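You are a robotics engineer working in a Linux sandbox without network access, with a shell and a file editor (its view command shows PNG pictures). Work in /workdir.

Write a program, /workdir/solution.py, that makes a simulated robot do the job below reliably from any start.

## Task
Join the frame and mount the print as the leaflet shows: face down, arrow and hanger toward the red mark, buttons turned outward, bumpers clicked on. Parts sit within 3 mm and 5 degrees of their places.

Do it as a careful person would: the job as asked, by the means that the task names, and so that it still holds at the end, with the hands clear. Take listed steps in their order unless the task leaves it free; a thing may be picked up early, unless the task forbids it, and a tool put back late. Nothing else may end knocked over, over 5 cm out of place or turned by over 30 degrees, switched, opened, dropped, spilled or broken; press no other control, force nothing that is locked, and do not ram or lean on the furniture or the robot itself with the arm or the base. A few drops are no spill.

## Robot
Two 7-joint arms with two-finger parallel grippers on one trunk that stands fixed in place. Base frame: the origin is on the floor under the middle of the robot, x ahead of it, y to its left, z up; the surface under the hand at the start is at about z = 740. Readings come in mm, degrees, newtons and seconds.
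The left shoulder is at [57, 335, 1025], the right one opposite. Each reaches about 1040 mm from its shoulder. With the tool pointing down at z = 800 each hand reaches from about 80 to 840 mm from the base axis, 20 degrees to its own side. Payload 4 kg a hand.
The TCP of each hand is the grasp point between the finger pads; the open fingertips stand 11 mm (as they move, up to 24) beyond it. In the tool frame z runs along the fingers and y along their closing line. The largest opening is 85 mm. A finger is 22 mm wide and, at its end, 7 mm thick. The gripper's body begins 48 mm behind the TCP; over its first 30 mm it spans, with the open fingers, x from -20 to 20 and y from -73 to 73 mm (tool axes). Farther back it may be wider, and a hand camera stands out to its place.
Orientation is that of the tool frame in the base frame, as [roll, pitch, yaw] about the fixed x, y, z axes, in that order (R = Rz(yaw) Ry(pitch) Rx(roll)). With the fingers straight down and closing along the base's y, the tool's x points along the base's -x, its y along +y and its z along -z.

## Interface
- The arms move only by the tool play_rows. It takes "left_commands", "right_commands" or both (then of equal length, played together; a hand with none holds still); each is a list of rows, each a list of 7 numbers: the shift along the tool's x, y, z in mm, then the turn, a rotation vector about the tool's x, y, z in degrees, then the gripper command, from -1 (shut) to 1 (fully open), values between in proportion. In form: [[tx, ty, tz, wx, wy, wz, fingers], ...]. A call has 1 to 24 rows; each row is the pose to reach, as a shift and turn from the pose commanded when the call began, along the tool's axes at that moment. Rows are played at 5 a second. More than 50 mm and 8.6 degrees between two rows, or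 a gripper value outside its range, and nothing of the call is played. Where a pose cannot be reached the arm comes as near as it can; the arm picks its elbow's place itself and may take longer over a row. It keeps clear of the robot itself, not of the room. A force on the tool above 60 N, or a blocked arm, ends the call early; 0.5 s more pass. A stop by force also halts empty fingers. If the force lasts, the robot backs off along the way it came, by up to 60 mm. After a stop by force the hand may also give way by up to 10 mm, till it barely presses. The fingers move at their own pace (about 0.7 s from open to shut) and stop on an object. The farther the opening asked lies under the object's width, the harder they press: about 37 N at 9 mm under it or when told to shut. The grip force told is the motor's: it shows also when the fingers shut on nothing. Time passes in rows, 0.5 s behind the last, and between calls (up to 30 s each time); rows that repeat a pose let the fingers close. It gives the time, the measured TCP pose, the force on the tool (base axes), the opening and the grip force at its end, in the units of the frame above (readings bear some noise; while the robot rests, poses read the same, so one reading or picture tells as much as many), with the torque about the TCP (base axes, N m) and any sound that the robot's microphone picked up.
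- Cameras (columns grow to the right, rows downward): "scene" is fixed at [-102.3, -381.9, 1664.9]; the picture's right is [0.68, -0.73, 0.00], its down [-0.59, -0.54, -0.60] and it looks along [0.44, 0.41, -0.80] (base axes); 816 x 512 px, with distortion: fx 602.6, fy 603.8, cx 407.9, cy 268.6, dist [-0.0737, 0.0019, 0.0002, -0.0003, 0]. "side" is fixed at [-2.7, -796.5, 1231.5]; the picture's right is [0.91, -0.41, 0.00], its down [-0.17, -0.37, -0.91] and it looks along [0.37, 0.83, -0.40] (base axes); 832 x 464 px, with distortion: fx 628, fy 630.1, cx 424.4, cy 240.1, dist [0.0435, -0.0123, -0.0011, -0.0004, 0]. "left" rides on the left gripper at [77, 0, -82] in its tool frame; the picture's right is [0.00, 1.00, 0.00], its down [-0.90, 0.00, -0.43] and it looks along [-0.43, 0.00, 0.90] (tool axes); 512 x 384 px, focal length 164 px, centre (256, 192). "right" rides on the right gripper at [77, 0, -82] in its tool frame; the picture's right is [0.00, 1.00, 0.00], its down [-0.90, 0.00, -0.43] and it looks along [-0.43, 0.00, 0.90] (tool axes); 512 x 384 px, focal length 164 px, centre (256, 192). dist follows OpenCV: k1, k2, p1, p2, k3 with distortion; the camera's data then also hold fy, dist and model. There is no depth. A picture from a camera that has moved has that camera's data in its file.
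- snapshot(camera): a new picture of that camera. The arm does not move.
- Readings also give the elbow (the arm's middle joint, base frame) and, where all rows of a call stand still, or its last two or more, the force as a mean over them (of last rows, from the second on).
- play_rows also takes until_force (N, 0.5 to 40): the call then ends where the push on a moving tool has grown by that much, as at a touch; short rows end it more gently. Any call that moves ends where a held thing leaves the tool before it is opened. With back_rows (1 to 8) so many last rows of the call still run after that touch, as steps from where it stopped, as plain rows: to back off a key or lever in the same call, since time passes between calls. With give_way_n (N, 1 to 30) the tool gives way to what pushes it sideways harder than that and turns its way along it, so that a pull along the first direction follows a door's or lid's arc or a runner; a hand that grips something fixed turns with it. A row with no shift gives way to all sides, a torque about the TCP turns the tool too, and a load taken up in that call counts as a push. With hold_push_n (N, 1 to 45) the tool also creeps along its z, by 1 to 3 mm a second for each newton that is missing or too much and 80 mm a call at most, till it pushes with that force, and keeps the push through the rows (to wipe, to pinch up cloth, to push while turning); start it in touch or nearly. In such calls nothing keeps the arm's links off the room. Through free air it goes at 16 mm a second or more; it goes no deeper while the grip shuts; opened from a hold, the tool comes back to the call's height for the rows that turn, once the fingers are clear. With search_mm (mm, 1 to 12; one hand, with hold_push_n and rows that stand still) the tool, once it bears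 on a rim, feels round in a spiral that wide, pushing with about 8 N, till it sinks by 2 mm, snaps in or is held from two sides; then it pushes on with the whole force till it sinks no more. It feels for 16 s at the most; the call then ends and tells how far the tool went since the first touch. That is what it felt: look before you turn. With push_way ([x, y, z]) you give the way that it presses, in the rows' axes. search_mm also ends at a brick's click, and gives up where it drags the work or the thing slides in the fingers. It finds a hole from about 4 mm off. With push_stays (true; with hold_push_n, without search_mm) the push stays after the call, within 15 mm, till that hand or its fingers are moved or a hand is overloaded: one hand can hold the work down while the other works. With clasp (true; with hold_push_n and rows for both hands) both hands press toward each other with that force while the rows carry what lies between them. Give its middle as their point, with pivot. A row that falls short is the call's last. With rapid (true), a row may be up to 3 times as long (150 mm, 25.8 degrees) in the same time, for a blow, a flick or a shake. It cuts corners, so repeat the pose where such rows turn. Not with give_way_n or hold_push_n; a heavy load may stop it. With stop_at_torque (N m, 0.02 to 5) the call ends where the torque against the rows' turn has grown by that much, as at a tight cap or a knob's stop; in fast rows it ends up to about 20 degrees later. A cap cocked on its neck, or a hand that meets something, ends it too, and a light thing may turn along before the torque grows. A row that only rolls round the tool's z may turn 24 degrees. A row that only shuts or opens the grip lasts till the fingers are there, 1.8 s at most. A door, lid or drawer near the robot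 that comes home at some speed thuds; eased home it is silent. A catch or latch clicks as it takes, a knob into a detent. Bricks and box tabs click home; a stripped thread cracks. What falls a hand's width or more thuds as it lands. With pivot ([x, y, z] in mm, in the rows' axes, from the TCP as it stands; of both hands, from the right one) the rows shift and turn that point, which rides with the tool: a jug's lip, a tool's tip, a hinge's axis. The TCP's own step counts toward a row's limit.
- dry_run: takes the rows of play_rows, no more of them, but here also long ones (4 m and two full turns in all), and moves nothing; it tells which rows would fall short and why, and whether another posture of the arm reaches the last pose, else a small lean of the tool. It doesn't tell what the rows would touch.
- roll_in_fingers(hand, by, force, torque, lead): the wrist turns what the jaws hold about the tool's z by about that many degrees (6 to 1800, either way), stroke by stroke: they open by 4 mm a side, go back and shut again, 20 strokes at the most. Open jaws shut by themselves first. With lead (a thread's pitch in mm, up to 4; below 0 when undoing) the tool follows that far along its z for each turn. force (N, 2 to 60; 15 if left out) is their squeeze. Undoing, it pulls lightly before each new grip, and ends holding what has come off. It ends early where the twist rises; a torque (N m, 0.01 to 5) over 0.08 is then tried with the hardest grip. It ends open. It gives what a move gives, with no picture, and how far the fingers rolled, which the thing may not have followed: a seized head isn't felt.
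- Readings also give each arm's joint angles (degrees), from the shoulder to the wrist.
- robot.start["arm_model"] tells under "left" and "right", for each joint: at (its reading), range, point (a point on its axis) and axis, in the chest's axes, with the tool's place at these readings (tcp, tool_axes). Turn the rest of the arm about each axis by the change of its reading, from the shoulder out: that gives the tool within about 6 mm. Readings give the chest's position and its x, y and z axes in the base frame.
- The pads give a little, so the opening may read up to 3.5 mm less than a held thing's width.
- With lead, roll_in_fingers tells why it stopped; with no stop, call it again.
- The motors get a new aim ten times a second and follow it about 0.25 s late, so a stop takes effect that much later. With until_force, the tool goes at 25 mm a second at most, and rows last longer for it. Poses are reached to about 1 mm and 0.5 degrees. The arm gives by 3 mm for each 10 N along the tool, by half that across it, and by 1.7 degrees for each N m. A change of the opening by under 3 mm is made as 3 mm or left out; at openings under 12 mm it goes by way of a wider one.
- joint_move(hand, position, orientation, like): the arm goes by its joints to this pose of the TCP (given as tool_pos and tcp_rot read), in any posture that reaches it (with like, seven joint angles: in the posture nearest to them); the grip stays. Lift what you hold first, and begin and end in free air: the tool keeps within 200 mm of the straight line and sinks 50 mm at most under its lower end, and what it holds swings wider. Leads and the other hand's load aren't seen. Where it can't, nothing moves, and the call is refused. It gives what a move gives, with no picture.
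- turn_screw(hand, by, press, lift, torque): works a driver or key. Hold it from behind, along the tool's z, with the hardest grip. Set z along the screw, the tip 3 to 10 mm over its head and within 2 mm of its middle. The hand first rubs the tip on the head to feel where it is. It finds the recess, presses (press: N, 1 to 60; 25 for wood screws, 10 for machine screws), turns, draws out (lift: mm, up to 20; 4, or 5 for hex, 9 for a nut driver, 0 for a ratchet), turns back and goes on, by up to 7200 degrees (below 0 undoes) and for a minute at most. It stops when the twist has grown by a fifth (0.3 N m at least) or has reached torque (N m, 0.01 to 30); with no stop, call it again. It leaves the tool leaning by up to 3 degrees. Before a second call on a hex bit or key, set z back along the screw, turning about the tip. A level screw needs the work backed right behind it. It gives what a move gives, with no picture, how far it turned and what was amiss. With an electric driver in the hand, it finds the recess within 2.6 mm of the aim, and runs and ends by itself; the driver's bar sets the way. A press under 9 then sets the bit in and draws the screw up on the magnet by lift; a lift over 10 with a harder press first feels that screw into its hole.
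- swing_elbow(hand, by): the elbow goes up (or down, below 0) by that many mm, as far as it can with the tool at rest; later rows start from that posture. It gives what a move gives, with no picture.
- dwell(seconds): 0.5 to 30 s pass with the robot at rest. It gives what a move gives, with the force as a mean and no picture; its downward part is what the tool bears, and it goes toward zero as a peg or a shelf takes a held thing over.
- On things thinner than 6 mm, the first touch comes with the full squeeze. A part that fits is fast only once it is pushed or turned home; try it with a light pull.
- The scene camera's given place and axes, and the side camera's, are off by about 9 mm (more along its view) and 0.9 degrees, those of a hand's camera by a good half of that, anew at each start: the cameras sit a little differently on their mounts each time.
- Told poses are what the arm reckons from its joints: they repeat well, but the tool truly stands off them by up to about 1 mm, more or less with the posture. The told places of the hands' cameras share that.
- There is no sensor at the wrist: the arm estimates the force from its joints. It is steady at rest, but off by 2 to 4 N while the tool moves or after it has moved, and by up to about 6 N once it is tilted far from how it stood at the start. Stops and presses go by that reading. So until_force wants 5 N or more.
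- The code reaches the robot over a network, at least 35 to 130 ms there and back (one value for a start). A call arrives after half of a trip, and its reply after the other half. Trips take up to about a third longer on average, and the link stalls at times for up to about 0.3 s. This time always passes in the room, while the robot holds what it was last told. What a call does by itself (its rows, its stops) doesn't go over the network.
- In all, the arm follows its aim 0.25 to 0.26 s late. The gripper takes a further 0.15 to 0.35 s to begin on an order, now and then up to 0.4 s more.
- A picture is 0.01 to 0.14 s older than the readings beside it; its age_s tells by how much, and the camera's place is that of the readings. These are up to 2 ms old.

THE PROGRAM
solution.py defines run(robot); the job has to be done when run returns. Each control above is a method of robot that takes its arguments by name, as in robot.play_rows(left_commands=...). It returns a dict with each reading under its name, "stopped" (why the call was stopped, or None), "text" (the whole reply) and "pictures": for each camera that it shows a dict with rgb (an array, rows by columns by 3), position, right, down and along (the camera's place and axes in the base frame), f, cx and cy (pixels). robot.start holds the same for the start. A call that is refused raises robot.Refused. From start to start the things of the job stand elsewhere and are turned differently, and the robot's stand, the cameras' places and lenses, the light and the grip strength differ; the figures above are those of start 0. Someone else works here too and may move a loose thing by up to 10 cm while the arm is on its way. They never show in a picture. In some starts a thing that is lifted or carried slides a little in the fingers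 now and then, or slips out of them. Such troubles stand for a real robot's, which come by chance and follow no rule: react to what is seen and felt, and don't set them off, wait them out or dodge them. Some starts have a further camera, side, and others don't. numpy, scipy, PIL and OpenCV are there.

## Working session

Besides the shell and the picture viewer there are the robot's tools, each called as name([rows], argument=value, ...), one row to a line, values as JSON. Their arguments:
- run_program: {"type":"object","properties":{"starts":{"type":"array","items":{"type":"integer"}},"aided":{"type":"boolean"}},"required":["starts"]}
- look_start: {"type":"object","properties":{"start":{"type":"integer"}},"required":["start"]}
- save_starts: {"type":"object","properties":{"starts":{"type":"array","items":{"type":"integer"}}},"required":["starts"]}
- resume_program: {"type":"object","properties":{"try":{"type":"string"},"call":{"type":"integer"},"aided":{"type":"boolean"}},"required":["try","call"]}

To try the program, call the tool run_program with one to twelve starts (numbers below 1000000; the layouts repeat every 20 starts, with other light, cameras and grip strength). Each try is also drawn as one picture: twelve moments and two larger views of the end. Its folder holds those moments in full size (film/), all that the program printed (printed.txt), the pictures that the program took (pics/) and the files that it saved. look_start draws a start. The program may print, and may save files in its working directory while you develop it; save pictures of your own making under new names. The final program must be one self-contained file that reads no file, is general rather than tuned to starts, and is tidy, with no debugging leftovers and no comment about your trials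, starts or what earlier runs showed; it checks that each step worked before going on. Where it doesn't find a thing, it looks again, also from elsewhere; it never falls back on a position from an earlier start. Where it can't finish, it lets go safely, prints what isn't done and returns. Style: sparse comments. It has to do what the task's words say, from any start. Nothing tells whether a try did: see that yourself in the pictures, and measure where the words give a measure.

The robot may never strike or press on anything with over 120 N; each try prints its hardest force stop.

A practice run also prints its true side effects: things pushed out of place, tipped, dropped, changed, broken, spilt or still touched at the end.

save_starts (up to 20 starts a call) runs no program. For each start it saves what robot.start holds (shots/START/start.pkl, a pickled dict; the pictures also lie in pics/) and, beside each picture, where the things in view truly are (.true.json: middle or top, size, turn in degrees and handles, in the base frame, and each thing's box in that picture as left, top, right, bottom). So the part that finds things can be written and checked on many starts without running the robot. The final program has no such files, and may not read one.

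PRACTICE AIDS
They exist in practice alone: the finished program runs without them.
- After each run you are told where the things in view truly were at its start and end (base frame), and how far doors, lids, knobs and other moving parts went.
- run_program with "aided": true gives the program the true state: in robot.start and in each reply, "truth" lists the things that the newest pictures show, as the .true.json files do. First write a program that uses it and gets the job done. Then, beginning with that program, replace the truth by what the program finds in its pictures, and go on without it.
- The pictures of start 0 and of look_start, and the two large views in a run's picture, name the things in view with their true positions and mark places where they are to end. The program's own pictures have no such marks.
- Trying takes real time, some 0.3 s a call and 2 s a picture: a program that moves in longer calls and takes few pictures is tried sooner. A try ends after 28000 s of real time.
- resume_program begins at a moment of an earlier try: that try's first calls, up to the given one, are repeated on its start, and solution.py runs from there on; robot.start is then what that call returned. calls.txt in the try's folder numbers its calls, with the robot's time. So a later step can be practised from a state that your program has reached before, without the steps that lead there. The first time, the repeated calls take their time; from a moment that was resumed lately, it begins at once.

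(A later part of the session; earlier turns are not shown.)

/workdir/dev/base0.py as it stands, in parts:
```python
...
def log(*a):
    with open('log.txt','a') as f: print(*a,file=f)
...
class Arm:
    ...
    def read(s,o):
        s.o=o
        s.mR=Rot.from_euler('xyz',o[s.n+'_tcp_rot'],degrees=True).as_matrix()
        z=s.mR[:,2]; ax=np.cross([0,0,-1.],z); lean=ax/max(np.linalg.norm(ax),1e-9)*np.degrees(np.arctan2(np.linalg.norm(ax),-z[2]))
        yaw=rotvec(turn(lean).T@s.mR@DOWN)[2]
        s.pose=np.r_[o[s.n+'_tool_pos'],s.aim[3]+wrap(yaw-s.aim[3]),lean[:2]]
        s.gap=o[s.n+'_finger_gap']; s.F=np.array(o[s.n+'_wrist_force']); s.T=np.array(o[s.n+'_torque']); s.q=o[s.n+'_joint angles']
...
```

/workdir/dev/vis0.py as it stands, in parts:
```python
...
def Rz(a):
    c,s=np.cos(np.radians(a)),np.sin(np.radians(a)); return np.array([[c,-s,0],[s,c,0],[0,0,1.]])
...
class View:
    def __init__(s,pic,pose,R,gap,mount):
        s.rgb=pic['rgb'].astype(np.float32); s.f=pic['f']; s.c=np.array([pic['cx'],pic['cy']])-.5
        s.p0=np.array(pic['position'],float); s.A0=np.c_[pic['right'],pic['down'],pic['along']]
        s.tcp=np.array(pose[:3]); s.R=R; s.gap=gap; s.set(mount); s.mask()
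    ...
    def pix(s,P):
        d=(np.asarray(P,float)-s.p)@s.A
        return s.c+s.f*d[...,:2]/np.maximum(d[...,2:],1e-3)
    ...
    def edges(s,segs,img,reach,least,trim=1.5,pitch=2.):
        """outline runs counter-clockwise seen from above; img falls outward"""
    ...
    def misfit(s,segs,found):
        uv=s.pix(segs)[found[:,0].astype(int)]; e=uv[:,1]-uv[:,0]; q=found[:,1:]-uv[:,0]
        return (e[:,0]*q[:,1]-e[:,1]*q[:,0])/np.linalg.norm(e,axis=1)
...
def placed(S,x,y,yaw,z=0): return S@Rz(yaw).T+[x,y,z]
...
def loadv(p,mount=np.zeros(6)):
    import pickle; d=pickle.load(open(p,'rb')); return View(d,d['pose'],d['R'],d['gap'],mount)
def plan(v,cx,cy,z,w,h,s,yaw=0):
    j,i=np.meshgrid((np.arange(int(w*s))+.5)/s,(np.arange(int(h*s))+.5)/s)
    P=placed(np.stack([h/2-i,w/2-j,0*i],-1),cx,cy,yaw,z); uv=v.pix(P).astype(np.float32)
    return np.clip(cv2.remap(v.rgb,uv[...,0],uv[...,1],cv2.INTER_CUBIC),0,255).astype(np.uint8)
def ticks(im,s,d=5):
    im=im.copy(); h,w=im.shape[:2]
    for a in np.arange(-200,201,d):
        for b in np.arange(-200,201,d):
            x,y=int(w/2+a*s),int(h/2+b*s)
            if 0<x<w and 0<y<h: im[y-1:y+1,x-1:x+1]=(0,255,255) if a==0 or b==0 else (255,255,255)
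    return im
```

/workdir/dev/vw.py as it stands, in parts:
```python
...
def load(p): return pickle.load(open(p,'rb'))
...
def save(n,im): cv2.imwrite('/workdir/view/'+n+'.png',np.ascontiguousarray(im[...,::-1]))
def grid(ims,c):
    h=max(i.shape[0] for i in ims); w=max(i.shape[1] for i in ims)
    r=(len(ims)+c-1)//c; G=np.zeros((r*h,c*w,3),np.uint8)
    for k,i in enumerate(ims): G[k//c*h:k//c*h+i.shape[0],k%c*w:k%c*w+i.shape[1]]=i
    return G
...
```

View /workdir/view/a.png

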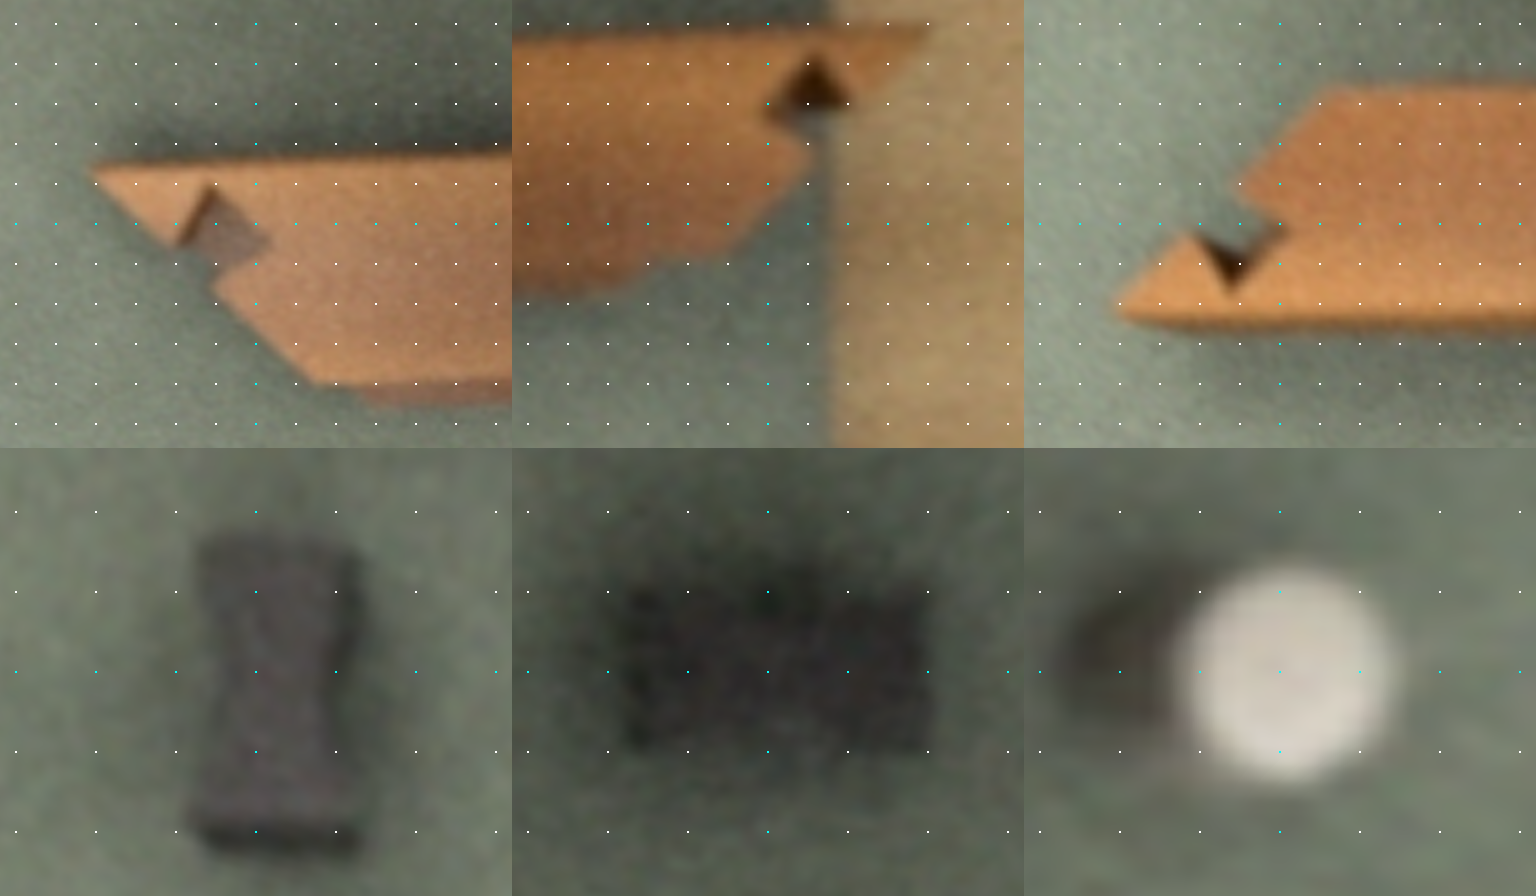

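```bash
cd /workdir/dev; python3 - <<'E'
import re
s=open('vis0.py').read()
s=s.replace("return View(d,d['pose'],d['R'],d['gap'],mount)","return View(d,d.get('pose',d.get('tcp')),d['R'],d.get('gap',85),mount)")
open('vis0.py','w').write(s)
E
cat > t2.py <<'E'
from vis0 import *; import vw
np.set_printoptions(precision=2,suppress=True,linewidth=200)
m=np.array([2.25,-3.36,-0.05,0.35,0.3,-0.1]); m=np.array([2.25,-3.36,-0.05,0.35,0.45,-0.49])
V=[loadv(f'../runs/002_start0/{k}.pkl',m) for k in ('m1','m2','m3')]+[loadv(f'../runs/003_start0/{k}.pkl',m) for k in ('e2','e3','e5','e0','e1')]
def pts(h,w,W,lip,H=19):
    return np.array([[k*(h-y),y-17,z] for k in (1,-1) for y,z in ((0,0),(0,H),(w,H),(W,lip),(W,0))])
def hull(v,P):
    i=cv2.convexHull(v.pix(P).astype(np.float32),returnPoints=False,clockwise=True)[:,0]; return np.c_[i,np.roll(i,-1)]
def feat(v):
    L=np.log(cv2.GaussianBlur(v.rgb,(0,0),.6)+8); return 100*(L[...,0]-L[...,1])
feat=lambda v:v.rgb[...,0]-v.rgb[...,1]
for x in (np.array([285,-215,96,752,94,28,34,5,19.]),np.array([355,-250,-90,752,119,28,34,5,19.]),np.array([435,-250,-90,752,94,28,34,5,19.])):
  model=lambda x:placed(pts(*x[4:]),*x[:4])
  for reach,free in ((5,[0,1,2]),(3,[0,1,2]),(2,[0,1,2,4,5,6,8]),(2,[0,1,2,4,5,6,8])):
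    H=[hull(v,model(x)) for v in V[:6]]; F=[v.edges(model(x)[h],feat(v),reach,3) for v,h in zip(V,H)]
    def res(y):
        z=x.copy(); z[free]=y; return np.concatenate([v.misfit(model(z)[h],f) for v,h,f in zip(V,H,F)]+[(z[4:]-x[4:])*.3])
    s=least_squares(res,x[free],loss='cauchy',f_scale=.4); x[free]=s.x
  print(x,len(s.fun),np.median(abs(s.fun)))
ims=[]
# inner face of the short moulding, and its mitre
def face(v,o,ex,ey,w,h,s):
    j,i=np.meshgrid((np.arange(int(w*s))+.5)/s-w/2,(np.arange(int(h*s))+.5)/s-h/2)
    uv=v.pix(np.array(o)+j[...,None]*ex+i[...,None]*ey).astype(np.float32)
    return ticks(np.clip(cv2.remap(v.rgb,uv[...,0],uv[...,1],cv2.INTER_CUBIC)*1.4,0,255).astype(np.uint8),s)
R=Rz(96.5)
ims.append(face(V[4],np.array([286,-216.5,761])+R@[55,11,0],R@[-1,0,0],np.array([0,0,-1]),64,40,8))
R=Rz(-89.5)
ims.append(face(V[7],np.array([356,-251,761])+R@[-119+14,-3,0],R@[1,1,0]/2**.5,np.array([0,0,-1]),64,40,8))
ims.append(ticks(plan(V[3],290,-140,771,42,40,12,51),12))
vw.save('a',vw.grid(ims,3))
E
python3 t2.py
```

```text
[ 285.38 -217.01   96.28  752.     94.71   27.92   34.14    5.     18.57] 1216 0.45566608250940993
[ 357.03 -251.41  -89.65  752.    118.44   27.76   31.95    5.     18.68] 1191 0.30703986665817745
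[ 437.23 -250.38  -89.78  752.     91.8    26.18   32.63    5.     20.19] 505 0.4066387688746285
```

View /workdir/view/a.png

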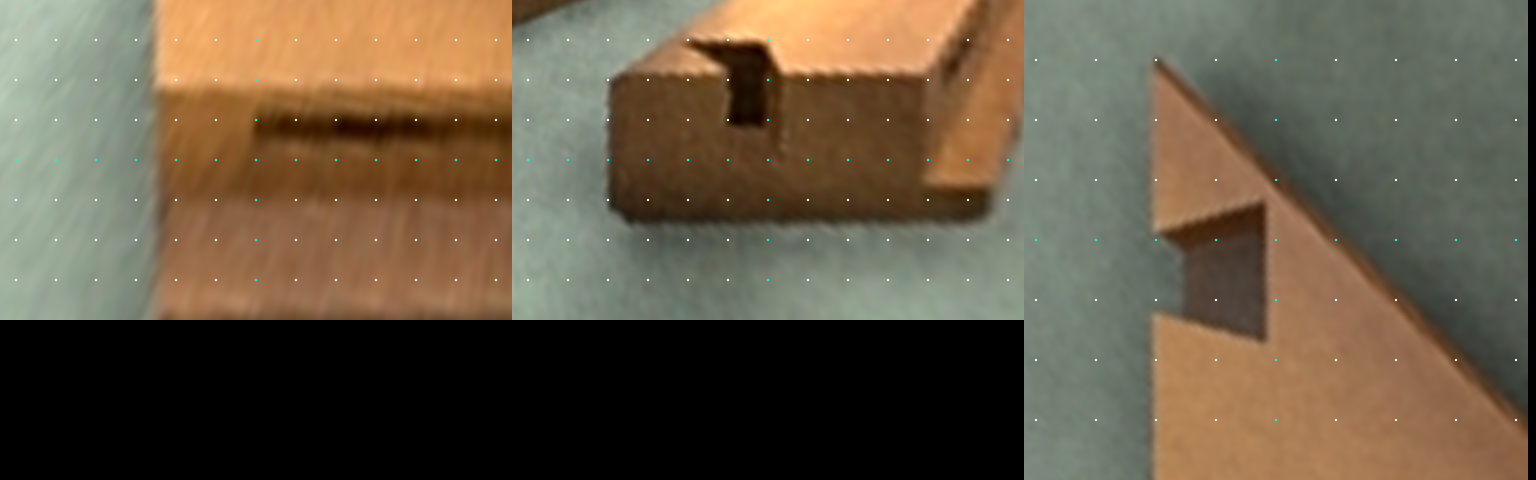

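```bash
mkdir -p /workdir/src; cd /workdir/src; cat > a_head.py <<'E'
"""Joins a picture frame face down in its jig and mounts the print. Units: mm, degrees, N."""
import cv2
import numpy as np
from scipy import ndimage
from scipy.optimize import least_squares
from scipy.spatial.transform import Rotation

TABLE = 740.0
BOARD = TABLE + 12
FLOOR = BOARD + 10
BRACKET = BOARD + 18
TOP = FLOOR + 19
LIP = FLOOR + 5
LONG, SHORT = 119.0, 94.0
DOWN = np.diag([-1.0, 1.0, -1.0])


class Trouble(Exception):
    """A step cannot be finished."""


class Lost(Trouble):
    """The held thing has left the fingers."""


def turn(v):
    return Rotation.from_rotvec(v, degrees=True).as_matrix()


def rotvec(R):
    return Rotation.from_matrix(R).as_rotvec(degrees=True)


def rz(a):
    c, s = np.cos(np.radians(a)), np.sin(np.radians(a))
    return np.array([[c, -s, 0], [s, c, 0], [0, 0, 1.0]])


def wrap(a, period=360.0):
    return (a + period / 2) % period - period / 2


def axes(pose):
    """A pose is x, y, z, the yaw of the upright tool, and its lean about the base's x and y."""
    return turn([pose[4], pose[5], 0]) @ rz(pose[3]) @ DOWN


def placed(points, at):
    return np.asarray(points, float) @ rz(at[3]).T + at[:3]


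def local(points, at):
    return (np.asarray(points, float) - at[:3]) @ rz(at[3])


def box(xs, ys, zs):
    return np.array([[x, y, z] for z in zs for x in xs for y in ys], float)


def tip(gap):
    """How far the fingertips stand beyond the TCP at this opening."""
    return 23.8 - 57.15 * (1 - np.sqrt(1 - ((gap / 2 - 4.8) / 57.15) ** 2))


def apart(a, b):
    return np.linalg.norm(np.subtract(a[:2], b[:2]))

E
cat > b_hand.py <<'E'

class Hand:
    def __init__(self, robot, name):
        self.robot, self.name = robot, name
        self.mount = np.zeros(6)
        self.aim = np.zeros(6)
        self.read(robot.start)
        self.aim = self.pose.copy()
        self.opening = min(self.gap, 85.0)

    def read(self, reply):
        R = Rotation.from_euler("xyz", reply[self.name + "_tcp_rot"], degrees=True).as_matrix()
        hinge = np.cross([0, 0, -1.0], R[:, 2])
        size = np.linalg.norm(hinge)
        lean = hinge / max(size, 1e-9) * np.degrees(np.arctan2(size, -R[2, 2]))
        yaw = self.aim[3] + wrap(rotvec(turn(lean).T @ R @ DOWN)[2] - self.aim[3])
        self.pose = np.r_[reply[self.name + "_tool_pos"], yaw, lean[:2]]
        self.gap = reply[self.name + "_finger_gap"]
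        self.force = np.array(reply[self.name + "_wrist_force"])
        self.torque = np.array(reply[self.name + "_torque"])
        self.text = reply["text"]

    def rows(self, poses):
        R, grip = axes(self.aim), float(np.clip(2 * self.opening / 85 - 1, -1, 1))
        return [[*map(float, R.T @ (q[:3] - self.aim[:3])), *map(float, rotvec(R.T @ axes(q))), grip] for q in poses]

    def play(self, poses, **how):
        """Goes through the poses; tells whether a touch that was asked for ended it."""
        while len(poses):
            part, poses = np.array(poses[:20]), poses[20:]
            reply = self.robot.play_rows(**{self.name + "_commands": self.rows(part)}, **how)
            line = np.vstack([self.aim, part])
            self.read(reply)
            why = reply["stopped"] or ""
            if "as was asked" in why:
                fine = np.concatenate([np.linspace(a, b, 50) for a, b in zip(line, line[1:])])
                self.aim = fine[np.argmin(np.linalg.norm(fine - self.pose, axis=1))]
                return True
            self.aim = part[-1].copy()
            off = np.abs(self.pose - self.aim)
            astray = off[:3].max() > 4 + 0.4 * np.linalg.norm(self.force) or off[3:].max() > 4
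            if why or astray or "hold_push_n" in how or "give_way_n" in how:
                self.aim = self.pose.copy()
            if why or (astray and not how):
                raise Trouble(f"the {self.name} hand did not get where it was sent: {why or 'out of reach'}")
        return False

    def go(self, to=None, yaw=None, lean=None, step=40, rate=8, hold=0, **how):
        goal = self.aim.copy()
        if to is not None:
            goal[:3] = to[:3]
        if yaw is not None:
            goal[3] = yaw
        if lean is not None:
            goal[4:] = lean
        way = goal - self.aim
        n = max(1, int(np.ceil(max(np.linalg.norm(way[:3]) / step, (abs(way[3]) + np.linalg.norm(way[4:])) / rate))))
        return self.play([self.aim + way * min(k / n, 1) for k in range(1, n + hold + 1)], **how)

    def height(self, z, **how):
        return self.go([*self.aim[:2], z], **how)

    def shift(self, by, **how):
        return self.go(self.aim[:3] + by, **how)

    def grip(self, opening):
        self.opening = opening
        self.go()
        return self.gap

    def settle(self, to, yaw=None, within=0.35, tries=5):
        """Goes there and corrects the sideways error that the readings show."""
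        self.go(to, yaw)
        for _ in range(tries):
            if apart(self.pose, to) <= within:
                break
            self.shift(np.r_[0.7 * (np.asarray(to[:2]) - self.pose[:2]), 0])

    def look(self):
        return View(self.robot.snapshot(camera=self.name)["pictures"][self.name], self)

E
cat > c_view.py <<'E'

class View:
    """A picture of a hand's camera, with its place corrected by the camera's mount."""

    def __init__(self, picture, hand):
        self.rgb = picture["rgb"].astype(np.float32)
        self.f, self.centre = picture["f"], np.array([picture["cx"], picture["cy"]]) - 0.5
        self.told = np.array(picture["position"], float), np.c_[picture["right"], picture["down"], picture["along"]]
        self.pose, self.gap = hand.pose.copy(), hand.gap
        self.pose[:3] = self.told[0] - axes(self.pose) @ [77, 0, -82]
        self.remount(hand.mount)
        self.mask_fingers(3 if hand.mount.any() else 8)

    def remount(self, mount):
        self.eye = self.told[0] + self.told[1] @ mount[:3]
        self.frame = self.told[1] @ turn(mount[3:])

    def mask_fingers(self, m):
        t, g = tip(self.gap), self.gap / 2
        self.free = np.ones(self.rgb.shape[:2], np.float32)
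        for k in (1, -1):
            pad = np.r_[box((-11 - m, 11 + m), (k * (g - m), k * (g + 8 + m)), [t + m]),
                        box((-11 - m, 11 + m), (k * (g - m), k * (g + 16 + m)), [t - 40])]
            links = np.r_[box((-20, 20), (k * (g - m), k * (g + 28)), [t - 34]), box((-24, 24), (0, k * 80), [-85])]
            for part in pad, links:
                corners = self.pix(self.pose[:3] + part @ axes(self.pose).T)
                cv2.fillConvexPoly(self.free, cv2.convexHull(np.round(corners).astype(np.int32)), 0)
        self.free[306:] = 0

    def pix(self, points):
        d = (np.asarray(points, float) - self.eye) @ self.frame
        return self.centre + self.f * d[..., :2] / np.maximum(d[..., 2:], 1e-3)

    def ground(self, uv, z):
        ray = np.append((uv - self.centre) / self.f, 1) @ self.frame.T
        return self.eye + ray * (z - self.eye[2]) / ray[2]

    def plan(self, image, at, half, res):
        """The picture laid on the level plane through at; the first index runs along its x."""
        xs, ys = (np.arange(-h, h + res / 2, res) for h in half)
        grid = np.stack([*np.meshgrid(xs, ys, indexing="ij"), np.zeros((len(xs), len(ys)))], -1)
        uv = self.pix(placed(grid, at))
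        return sample(image, uv), sample(self.free, uv) > 0.99, grid

    def edges(self, lines, image, reach, least):
        """Finds where the image falls off to the right of each line. Gives line, column, row, and the probes' count."""
        found, probes = [np.zeros((0, 3))], 0
        ks = np.arange(-reach - 2, reach + 2.01, 0.5)
        for i, (a, b) in enumerate(self.pix(lines)):
            length = np.linalg.norm(b - a)
            if not 3 < length < 3000:
                continue
            e = (b - a) / length
            n = np.array([-e[1], e[0]])
            mid = a + np.linspace(1.5, length - 1.5, int((length - 3) / 2) + 1)[:, None] * e
            uv = mid[:, None] + ks[:, None] * n
            seen = sample(self.free, uv).min(1) > 0.99
            fall = -2 * ndimage.gaussian_filter1d(sum(sample(image, uv + w * e) for w in (-0.7, 0, 0.7)) / 3, 1.2, order=1)
            j = 4 + fall[:, 4:-4].argmax(1)
            before, peak, after = (fall[np.arange(len(j)), j + d] for d in (-1, 0, 1))
            d = ks[j] + 0.25 * (before - after) / np.minimum(before - 2 * peak + after, -1e-6)
            good = seen & (peak > least) & (peak >= before) & (peak >= after)
            found.append(np.c_[np.full(len(j), i), mid + d[:, None] * n][good])
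            probes += seen.sum()
        return np.concatenate(found), probes

    def misfit(self, lines, found):
        uv = self.pix(lines)[found[:, 0].astype(int)]
        e, q = uv[:, 1] - uv[:, 0], found[:, 1:] - uv[:, 0]
        return (e[:, 0] * q[:, 1] - e[:, 1] * q[:, 0]) / np.linalg.norm(e, axis=1)


def sample(image, uv):
    uv = np.clip(uv, -9, 9999).astype(np.float32)
    return cv2.remap(image, uv[..., 0], uv[..., 1], cv2.INTER_LINEAR)


def pale(view):
    return view.rgb.min(2)


def blue(view):
    return view.rgb[..., 2] - (view.rgb[..., 0] + view.rgb[..., 1]) / 2


def ruddy(view):
    return view.rgb[..., 0] - view.rgb[..., 1]


def dark(view):
    return -view.rgb[..., 1]


def tints(view, blur=0.8):
    """Log brightness, and the logs of red over green and of green over blue."""
    r, g, b = np.log(cv2.GaussianBlur(view.rgb, (0, 0), blur) + 6).transpose(2, 0, 1)
    return np.dstack([g, r - g, g - b])


def loop(n, first=0):
    return first + np.c_[np.arange(n), np.roll(np.arange(n), -1)]


def hull(view, points):
    order = cv2.convexHull(view.pix(points).astype(np.float32), returnPoints=False, clockwise=True)[:, 0]
    return np.c_[order, np.roll(order, -1)]


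def fit(views, shape, guess, spread, feature, reaches, pairs=hull, least=3.0):
    """Fits shape(x) to the edges in the views. Gives x and the share of the outline that was found."""
    guess, spread = np.array(guess, float), np.array(spread, float)
    x, loose = guess.copy(), spread > 0
    images = [feature(v) for v in views]
    for reach in reaches:
        points = shape(x)
        links = [pairs(v, points) if callable(pairs) else pairs for v in views]
        found, probes = zip(*[v.edges(points[k], im, reach, least) for v, k, im in zip(views, links, images)])
        soft = max(0.35, reach / 5)

        def errors(y):
            x[loose] = y
            points = shape(x)
            return np.concatenate([v.misfit(points[k], f) for v, k, f in zip(views, links, found)])

        def cost(y):
            e = errors(y)
            return np.r_[np.sign(e) * soft * np.sqrt(np.log1p((e / soft) ** 2)), 0.6 * (y - guess[loose]) / spread[loose]]

        e = errors(least_squares(cost, x[loose], max_nfev=40, x_scale=spread[loose]).x)
    return x, np.sum(np.abs(e) < 0.9) / max(sum(probes), 12)


def mosaic(views, feature, at, half, res):
    """The views' mean plan of a feature, and where any of them saw the plane."""
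    total = weight = 0
    for view in views:
        image, seen, grid = view.plan(feature(view), at, half, res)
        w = seen / np.linalg.norm(placed(grid, at) - view.eye, axis=-1) ** 4
        total, weight = total + image * (w if image.ndim == 2 else w[..., None]), weight + w
    safe = np.maximum(weight, 1e-30)
    return (total / (safe if total.ndim == 2 else safe[..., None])).astype(np.float32), weight > 0, grid


def matches(inside, around, grid, outline, yaws, ring, least, spacing):
    """Places on a plan where the outline is filled by inside and ringed by around: (x, y, yaw, score), best first."""
    res = grid[1, 0, 0] - grid[0, 0, 0]
    n = int((np.linalg.norm(outline, axis=1).max() + ring[1]) / res) + 2
    scores = []
    for yaw in yaws:
        body = np.zeros((2 * n + 1, 2 * n + 1), np.uint8)
        corners = (outline @ rz(yaw)[:2, :2].T / res + n)[:, ::-1]
        cv2.fillPoly(body, [np.round(corners * 16).astype(np.int32)], 1, shift=4)
        away = ndimage.distance_transform_edt(body == 0) * res
        rim = (away > ring[0]) & (away <= ring[1])
        a, b = (cv2.filter2D(im.astype(np.float32), -1, (k / k.sum()).astype(np.float32), borderType=cv2.BORDER_CONSTANT)
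                for im, k in ((inside, body), (around, rim)))
        scores.append(a * b)
    best, which = np.max(scores, 0), np.argmax(scores, 0)
    out = []
    while best.max() > least:
        i = np.unravel_index(best.argmax(), best.shape)
        out.append(np.r_[grid[i][:2], yaws[which[i]], best[i]])
        best[np.linalg.norm(grid - grid[i], axis=-1) < spacing] = 0
    return out

E
cat > d_shapes.py <<'E'

PLATE = box((-108, 108), (-133, 133), (BOARD - BRACKET, FLOOR - BRACKET))
CORNERS = ((1, 1), (-1, 1), (-1, -1), (1, -1))
ELBOW = np.array([[0, 0, 0], [-48, 0, 0], [-48, -12, 0], [-12, -12, 0], [-12, -48, 0], [0, -48, 0]]) + [106.3, 131.3, 0]
BRACKETS = np.concatenate([(ELBOW * [i, j, 1])[::i * j] for i, j in CORNERS])
BRACKET_LINKS = np.concatenate([loop(6, 6 * k) for k in range(4)])


def moulding(half):
    """Corners about the middle of the top face; the inner side is toward +y."""
    profile = ((0, -18), (0, -1), (1, 0), (28, 0), (34, -14), (34, -18), (33, -19), (1, -19))
    return np.array([[k * (half - y), y - 14, z] for k in (1, -1) for y, z in profile])


def find_plate(view):
    """The blue plate's place, turned so that its x points at the red mark."""
    at = np.r_[view.pose[:2], FLOOR, 0]
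    t, seen, grid = view.plan(tints(view), at, (400, 500), 2)
    blues = cv2.morphologyEx((seen & (t[..., 1] + t[..., 2] < -0.35)).astype(np.uint8), cv2.MORPH_OPEN, np.ones((5, 5)))
    count, labels = cv2.connectedComponents(blues)
    for k in range(1, count):
        middle, size, yaw = cv2.minAreaRect(grid[labels == k][:, :2].astype(np.float32))
        if abs(min(size) - 216) < 30 and abs(max(size) - 266) < 35:
            for way in (0, 180):
                plate = np.r_[at[:2] + middle, BRACKET, wrap(yaw + way + 90 * (size[0] > size[1]))]
                mark, _, _ = view.plan(tints(view), np.r_[placed([98, 0, FLOOR - BRACKET], plate), plate[3]], (14, 14), 1)
                if np.sum(mark[..., 1] > 0.5) > 15:
                    return plate
    return None


def calibrate(views, jig, mount):
    """Fits the jig's place and the camera's mount together."""
    def seen_as(points):
        def shape(x):
            for view in views:
                view.remount(x[4:])
            return placed(points, x)
        return shape

    x, spread = np.r_[jig, mount], [30, 30, 0, 5, 8, 8, 10, 0.8, 0.8, 0.8]
    x, _ = fit(views, seen_as(PLATE), x, spread, blue, (18, 8, 5))
    x, share = fit(views, seen_as(BRACKETS), x, spread, pale, (5, 3, 2, 2), BRACKET_LINKS)
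    return x[:4], x[4:], share


def find_mouldings(views, half, at, reach):
    """Mouldings of this half length that lie on the board within reach of at."""
    at = np.r_[at[:2], BOARD + 16, 0]
    t, seen, grid = mosaic(views, tints, at, np.add(reach, half), 2)
    hue = t[..., 1] - 0.45 * t[..., 2]
    green = np.percentile(hue[seen], 25)
    wood = np.clip((hue - green - 0.17) / 0.1, 0, 1) * seen
    outline = np.array([[-half, -14], [half, -14], [half - 30, 16], [30 - half, 16]])
    out = []
    for x, y, yaw, _ in matches(wood, 1 - wood, grid, outline, np.arange(0, 360, 4), (3, 12), 0.4, 28):
        tries = [fit(views, lambda x: placed(moulding(half), x), [at[0] + x, at[1] + y, BOARD + 19, yaw + flip],
                     [8, 8, 0, 6], ruddy, (7, 4, 2)) for flip in (0, 180)]
        place, share = max(tries, key=lambda r: r[1])
        if share > 0.5 and wood_at_ends(views, half, place):
            out.append((place, share))
    return out


def wood_at_ends(views, half, place):
    """Whether the wood stops where a moulding of this length would, at both ends."""
    t, seen, grid = mosaic(views, tints, place, (half + 12, 8), 2)
    hue, far = t[..., 1] - 0.45 * t[..., 2], np.abs(grid[..., 0]) + grid[..., 1] + 14 - half
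    for side in (grid[..., 0] > 0, grid[..., 0] < 0):
        within, beyond = (hue[seen & side & (far > a) & (far < b)] for a, b in ((-26, -3), (10, 22)))
        if min(len(within), len(beyond)) < 5 or np.median(within) - np.median(beyond) < 0.06:
            return False
    return True

E
cat > /workdir/dev/mk.sh <<'E'
#!/bin/bash
# mk.sh [devmain]  -> solution.py
cd /workdir; cat src/[a-y]_*.py > solution.py
cp solution.py dev/sol.py
if [ -n "$1" ]; then cat dev/hooks.py dev/$1 >> solution.py; fi
E
chmod +x /workdir/dev/mk.sh; cd /workdir/dev; ./mk.sh; cat > off.py <<'E'
from sol import *; import vw, pickle, time
np.set_printoptions(precision=2,suppress=True,linewidth=200)
class H: pass
def oldv(p,mount):
    d=pickle.load(open(p,'rb')); h=H(); h.pose=d['pose']; h.gap=d['gap']; h.mount=mount; return View(d,h)
def startv(s,name,mount=np.zeros(6)):
    class Rb: start=pickle.load(open(f'../shots/{s}/start.pkl','rb'))
    h=Hand(Rb,name); h.mount=mount; return View(Rb.start['pictures'][name],h)
def draw(v,lines=(),s=2,col=(0,255,255),im=None):
    if im is None: im=vw.up(np.clip(v.rgb,0,255).astype(np.uint8),s)
    for L in lines:
        for a,b in (v.pix(L)+.5)*s-.5:
            if np.abs([a,b]).max()<1e4: cv2.line(im,tuple(np.round(a*16).astype(int)),tuple(np.round(b*16).astype(int)),col,1,cv2.LINE_AA,4)
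    return im
def planim(v,at,half,res):
    im,seen,g=v.plan(v.rgb,np.array(at,float),half,res); return np.clip(im,0,255).astype(np.uint8)[::-1,::-1]
E
cat > t3.py <<'E'
from off import *
V=[oldv(f'../runs/007_start1/c{k}.pkl',np.zeros(6)) for k in range(6)]
j=find_plate(V[0]); print(j)
t=time.time(); j,m,sh=calibrate(V,j,np.zeros(6)); print(j,m,sh,time.time()-t)
for half in (LONG,SHORT): print(find_mouldings(V[:1],half,placed([0,-300,0],j),(200,150)),time.time()-t)
M=[oldv(f'../runs/007_start1/m{k}.pkl',m) for k in range(8)]
for half in (LONG,SHORT): print(find_mouldings(M[:1],half,[394,-260],(120,120)),time.time()-t)
import json
for s in range(20):
    v=startv(s,'right'); print(s,find_plate(v),find_plate(startv(s,'left')), [len(find_mouldings([v],h,v.pose,(200,200))) for h in (LONG,SHORT)])
E
python3 t3.py
```

```text
[462.4  38.9 770.    0. ]
[466.99  49.61 770.     0.14] [ 3.27  5.64 -9.65 -0.24  0.13  0.29] 0.9705681040383299 0.3256843090057373
[(array([ 397.49, -273.38,  771.  ,   91.94]), np.float64(0.8913043478260869)), (array([ 396.97, -260.25,  771.  ,  451.93]), np.float64(0.7934782608695652))] 1.531355381011963
[(array([ 483.41, -251.76,  771.  ,  270.14]), np.float64(0.890625)), (array([ 483.71, -238.07,  771.  ,  270.13]), np.float64(0.6299212598425197))] 2.735879898071289
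[(array([ 397.43, -271.22,  771.  ,   91.91]), np.float64(0.925)), (array([ 397.06, -260.59,  771.  ,  451.89]), np.float64(0.7416267942583732))] 3.754483938217163
[] 4.793370962142944
0 [423.64  45.84 770.     0.  ] [420.3  57.8 770.    0. ] [6, 4]
1 [458.5   37.64 770.     0.  ] [469.16  56.1  770.     1.61] [2, 6]
2 [423.7  39.5 770.    0. ] [413.    54.74 770.     0.  ] [5, 2]
3 [408.8 145.7 770.    0. ] [425.14 151.99 770.     0.  ] [5, 5]
4 [414.8 149.1 770.    0. ] [415.2  149.73 770.     0.  ] [6, 5]
5 [463.54   3.1  770.     0.  ] [470.8  -3.5 770.    0. ] [5, 4]
6 [462.7  -41.21 770.     0.  ] [467.1  -45.93 770.     0.  ] [5, 1]
7 [467.2  -8.5 770.    0. ] [469.4    0.63 770.     0.  ] [4, 3]
8 [477.14 137.14 770.     0.  ] [469.1 151.4 770.    0. ] [3, 2]
9 [422.04  37.59 770.     0.  ] [411.96  53.94 770.     0.  ] [2, 3]
10 [468.2  150.73 770.     0.  ] [464.59 142.69 770.     0.  ] [2, 4]
11 [415.3  53.9 770.    0. ] [414.9   51.91 770.     0.  ] [6, 3]
12 [464.4 107.6 770.    0. ] [464.86 103.7  770.     0.  ] [5, 4]
13 [464.5   50.17 770.     0.  ] [471.5   49.89 770.     0.  ] [6, 4]
14 [468.5   2.5 770.    0. ] [465.5    3.03 770.     0.  ] [4, 6]
15 [412.1 111.6 770.    0. ] [415.6   93.47 770.     0.  ] [4, 1]
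16 [467.84  43.1  770.     0.  ] [462.8   41.93 770.     0.  ] [4, 3]
17 [473.8  37.7 770.    0. ] [466.8  54.4 770.    0. ] [5, 2]
18 [467.14  -6.16 770.     0.  ] [468.1   -2.17 770.     0.  ] [4, 4]
19 [468.3  51.9 770.    0. ] [468.1   50.33 770.     0.  ] [6, 4]
```

```bash
cd /workdir/dev; cat > t3.py <<'E'
from off import *
ims=[]
for s in (1,2,4,5,7,11,13,16,17,6):
    v=startv(s,'right'); j=find_plate(v); at=np.r_[placed([0,-290,0],j)[:2],BOARD+16,0]
    t,seen,grid=mosaic([v],tints,at,(240,240),1.6)
    hue=t[...,1]-.45*t[...,2]
    ims.append(np.vstack([planim(v,at,(240,240),1.6),cv2.applyColorMap(np.clip((hue+.3)*400,0,255).astype(np.uint8),cv2.COLORMAP_TURBO)[::-1,::-1,::-1]]))
vw.save('a',vw.grid(ims,5))
E
python3 t3.py
```

```text
(no output)
```

View /workdir/view/a.png

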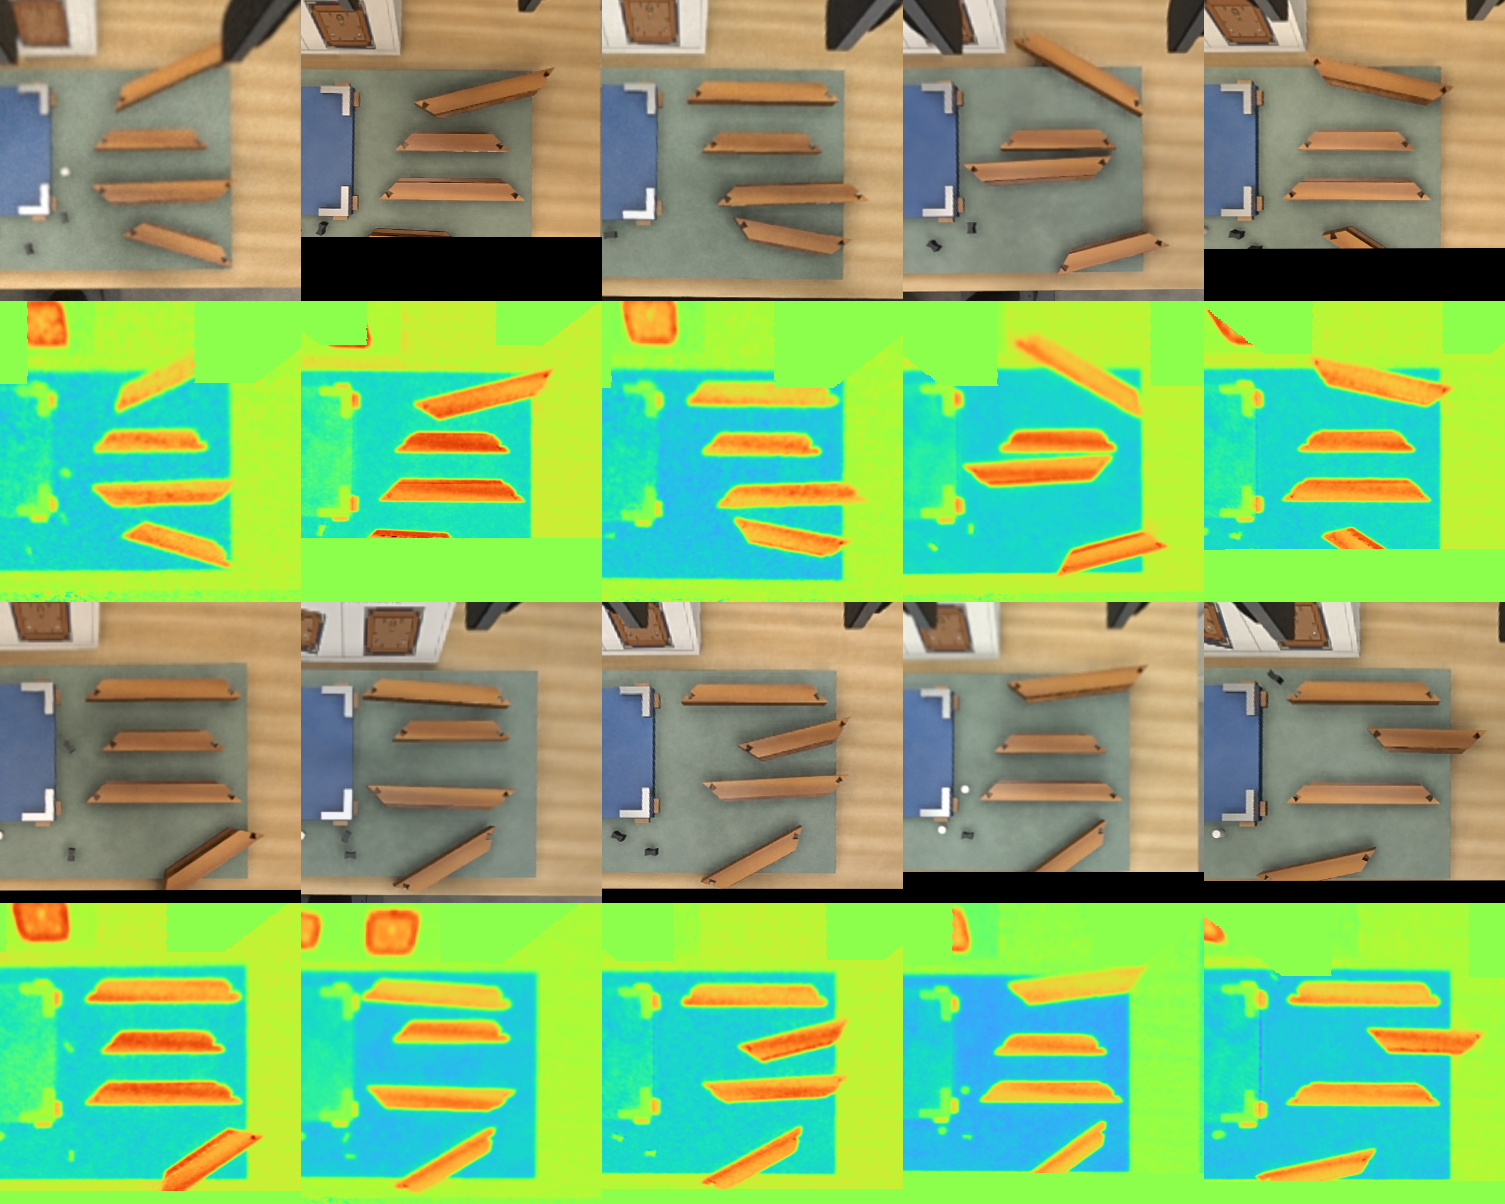

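```bash
cd /workdir/src; python3 - <<'E'
s=open('d_shapes.py').read()
s=s[:s.index('def find_mouldings')]+'''def hue(view):
    t = tints(view)
    return t[..., 1] - 0.45 * t[..., 2]


def table_hue(view, jig):
    """The hue of the bare table, taken round the board's right end."""
    h, seen, grid = view.plan(hue(view), np.r_[placed([-30, -330, 0], jig)[:2], TABLE, jig[3]], (230, 230), 4)
    return np.median(h[seen & (grid[..., 1] < -125) & (np.abs(grid[..., 0]) < 170)])


def find_mouldings(view, table):
    """The mouldings that lie whole in the view: (half length, place)."""
    at = np.r_[view.pose[:2], BOARD + 14, 0]
    h, seen, grid = view.plan(hue(view), at, (330, 330), 1.5)
    wood = cv2.morphologyEx((seen & (h > table + 0.045)).astype(np.uint8), cv2.MORPH_OPEN, np.ones((5, 5)))
    count, labels = cv2.connectedComponents(wood, connectivity=4)
    out = []
    for k in range(1, count):
        middle, size, yaw = cv2.minAreaRect(grid[labels == k][:, :2].astype(np.float32))
        if not (140 < max(size) < 255 and 20 < min(size) < 58):
            continue
        yaw += 90 * (size[1] > size[0])
        tries = []
        for half in LONG, SHORT:
            for flip in 0, 180:
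                def shape(x):
                    return placed(moulding(half), x)
                place, share = fit([view], shape, [*(at[:2] + middle), BOARD + 19, yaw + flip], [10, 10, 0, 6], ruddy, (9, 5, 2), least=1.5)
                body = np.zeros(view.free.shape, np.float32)
                cv2.fillConvexPoly(body, cv2.convexHull(np.round(view.pix(shape(place))).astype(np.int32)), 1)
                body = (view.plan(body, at, (330, 330), 1.5)[0] > 0.5) & seen
                overlap = np.sum(body & (labels == k)) / np.sum(body | (labels == k))
                tries.append((overlap + 0.3 * share, overlap, half, place))
        _, overlap, half, place = max(tries, key=lambda t: t[0])
        if overlap > 0.72:
            out.append((half, place))
    return out

'''
open('d_shapes.py','w').write(s)
s=open('c_view.py').read()
s=s.replace("return view.rgb[..., 0] - view.rgb[..., 1]","return view.rgb @ np.float32([1, -1.55, 0.55])")
open('c_view.py','w').write(s)
E
cd ../dev; ./mk.sh; cat > t3.py <<'E'
from off import *
import json,glob
def truth(s):
    T={}
    for f in glob.glob(f'../shots/{s}/pics/*.true.json'):
        for t in json.load(open(f))['things']: T[(t['name'],tuple(t['centre']))]=t
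    return list(T.values())
for s in range(20):
    v=startv(s,'right'); j=find_plate(v); th=table_hue(v,j); t0=time.time()
    o=[]
    for half,p in find_mouldings(v,th):
        t=min([t for t in truth(s) if 'moulding' in t['name']],key=lambda t:apart(t['centre'],p))
        o.append((int(t['size'][0]-2*half),int(apart(t['centre'],p)),int(wrap(t['yaw']-p[3]))))
    print(s,round(th,2),o,round(time.time()-t0,1))
E
python3 t3.py
```

```text
0 0.03 [(0, 9, 0), (0, 4, 0), (0, 7, 0), (0, 8, 0)] 0.5
1 0.04 [(0, 4, 0), (0, 3, 0), (0, 7, 0), (50, 26, 0)] 0.5
2 0.05 [(0, 4, 0), (0, 1, 0), (0, 6, 1)] 0.4
3 0.02 [(0, 9, 0), (0, 9, 0), (0, 9, 0), (0, 4, 0)] 0.5
4 0.03 [(0, 8, 0), (0, 10, 0), (0, 9, 0), (0, 9, 0)] 0.5
5 0.04 [(0, 4, 0), (0, 5, 0), (0, 4, 0), (0, 9, 0)] 0.5
6 0.03 [(0, 13, 0), (0, 10, 0), (0, 2, 0), (0, 5, 0)] 0.5
7 0.04 [(0, 3, 0), (0, 3, 0), (0, 4, 0)] 0.4
8 0.01 [(0, 21, 0), (0, 11, 0), (0, 14, 0), (0, 7, 0)] 0.5
9 0.03 [(0, 7, 0), (0, 5, 0), (0, 3, 0), (0, 2, 0)] 0.5
10 0.04 [(0, 7, -1), (0, 0, 0), (0, 1, 0)] 0.4
11 0.05 [(0, 17, 0), (0, 6, 0), (0, 2, 0), (0, 10, 0)] 0.5
12 0.02 [(0, 8, 0), (0, 9, 0), (0, 9, 0), (0, 8, 0)] 0.5
13 0.03 [(0, 4, 0), (0, 1, 0), (0, 6, 0), (0, 5, 0)] 0.5
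14 0.01 [(0, 5, 0), (0, 5, 0), (0, 4, 0), (0, 5, 0)] 0.5
15 0.03 [(0, 9, 0), (0, 5, 0), (0, 1, -1)] 0.4
16 0.05 [(0, 6, 0), (0, 5, 0), (0, 4, 0), (0, 2, 0)] 0.5
17 0.0 [(0, 4, 0), (0, 5, 0), (0, 5, 0)] 0.4
18 0.02 [(0, 4, 0), (0, 5, 0), (0, 1, 0), (0, 7, 1)] 0.5
19 0.03 [(0, 5, 0), (0, 5, 0), (0, 4, 0), (0, 2, 0)] 0.4
```

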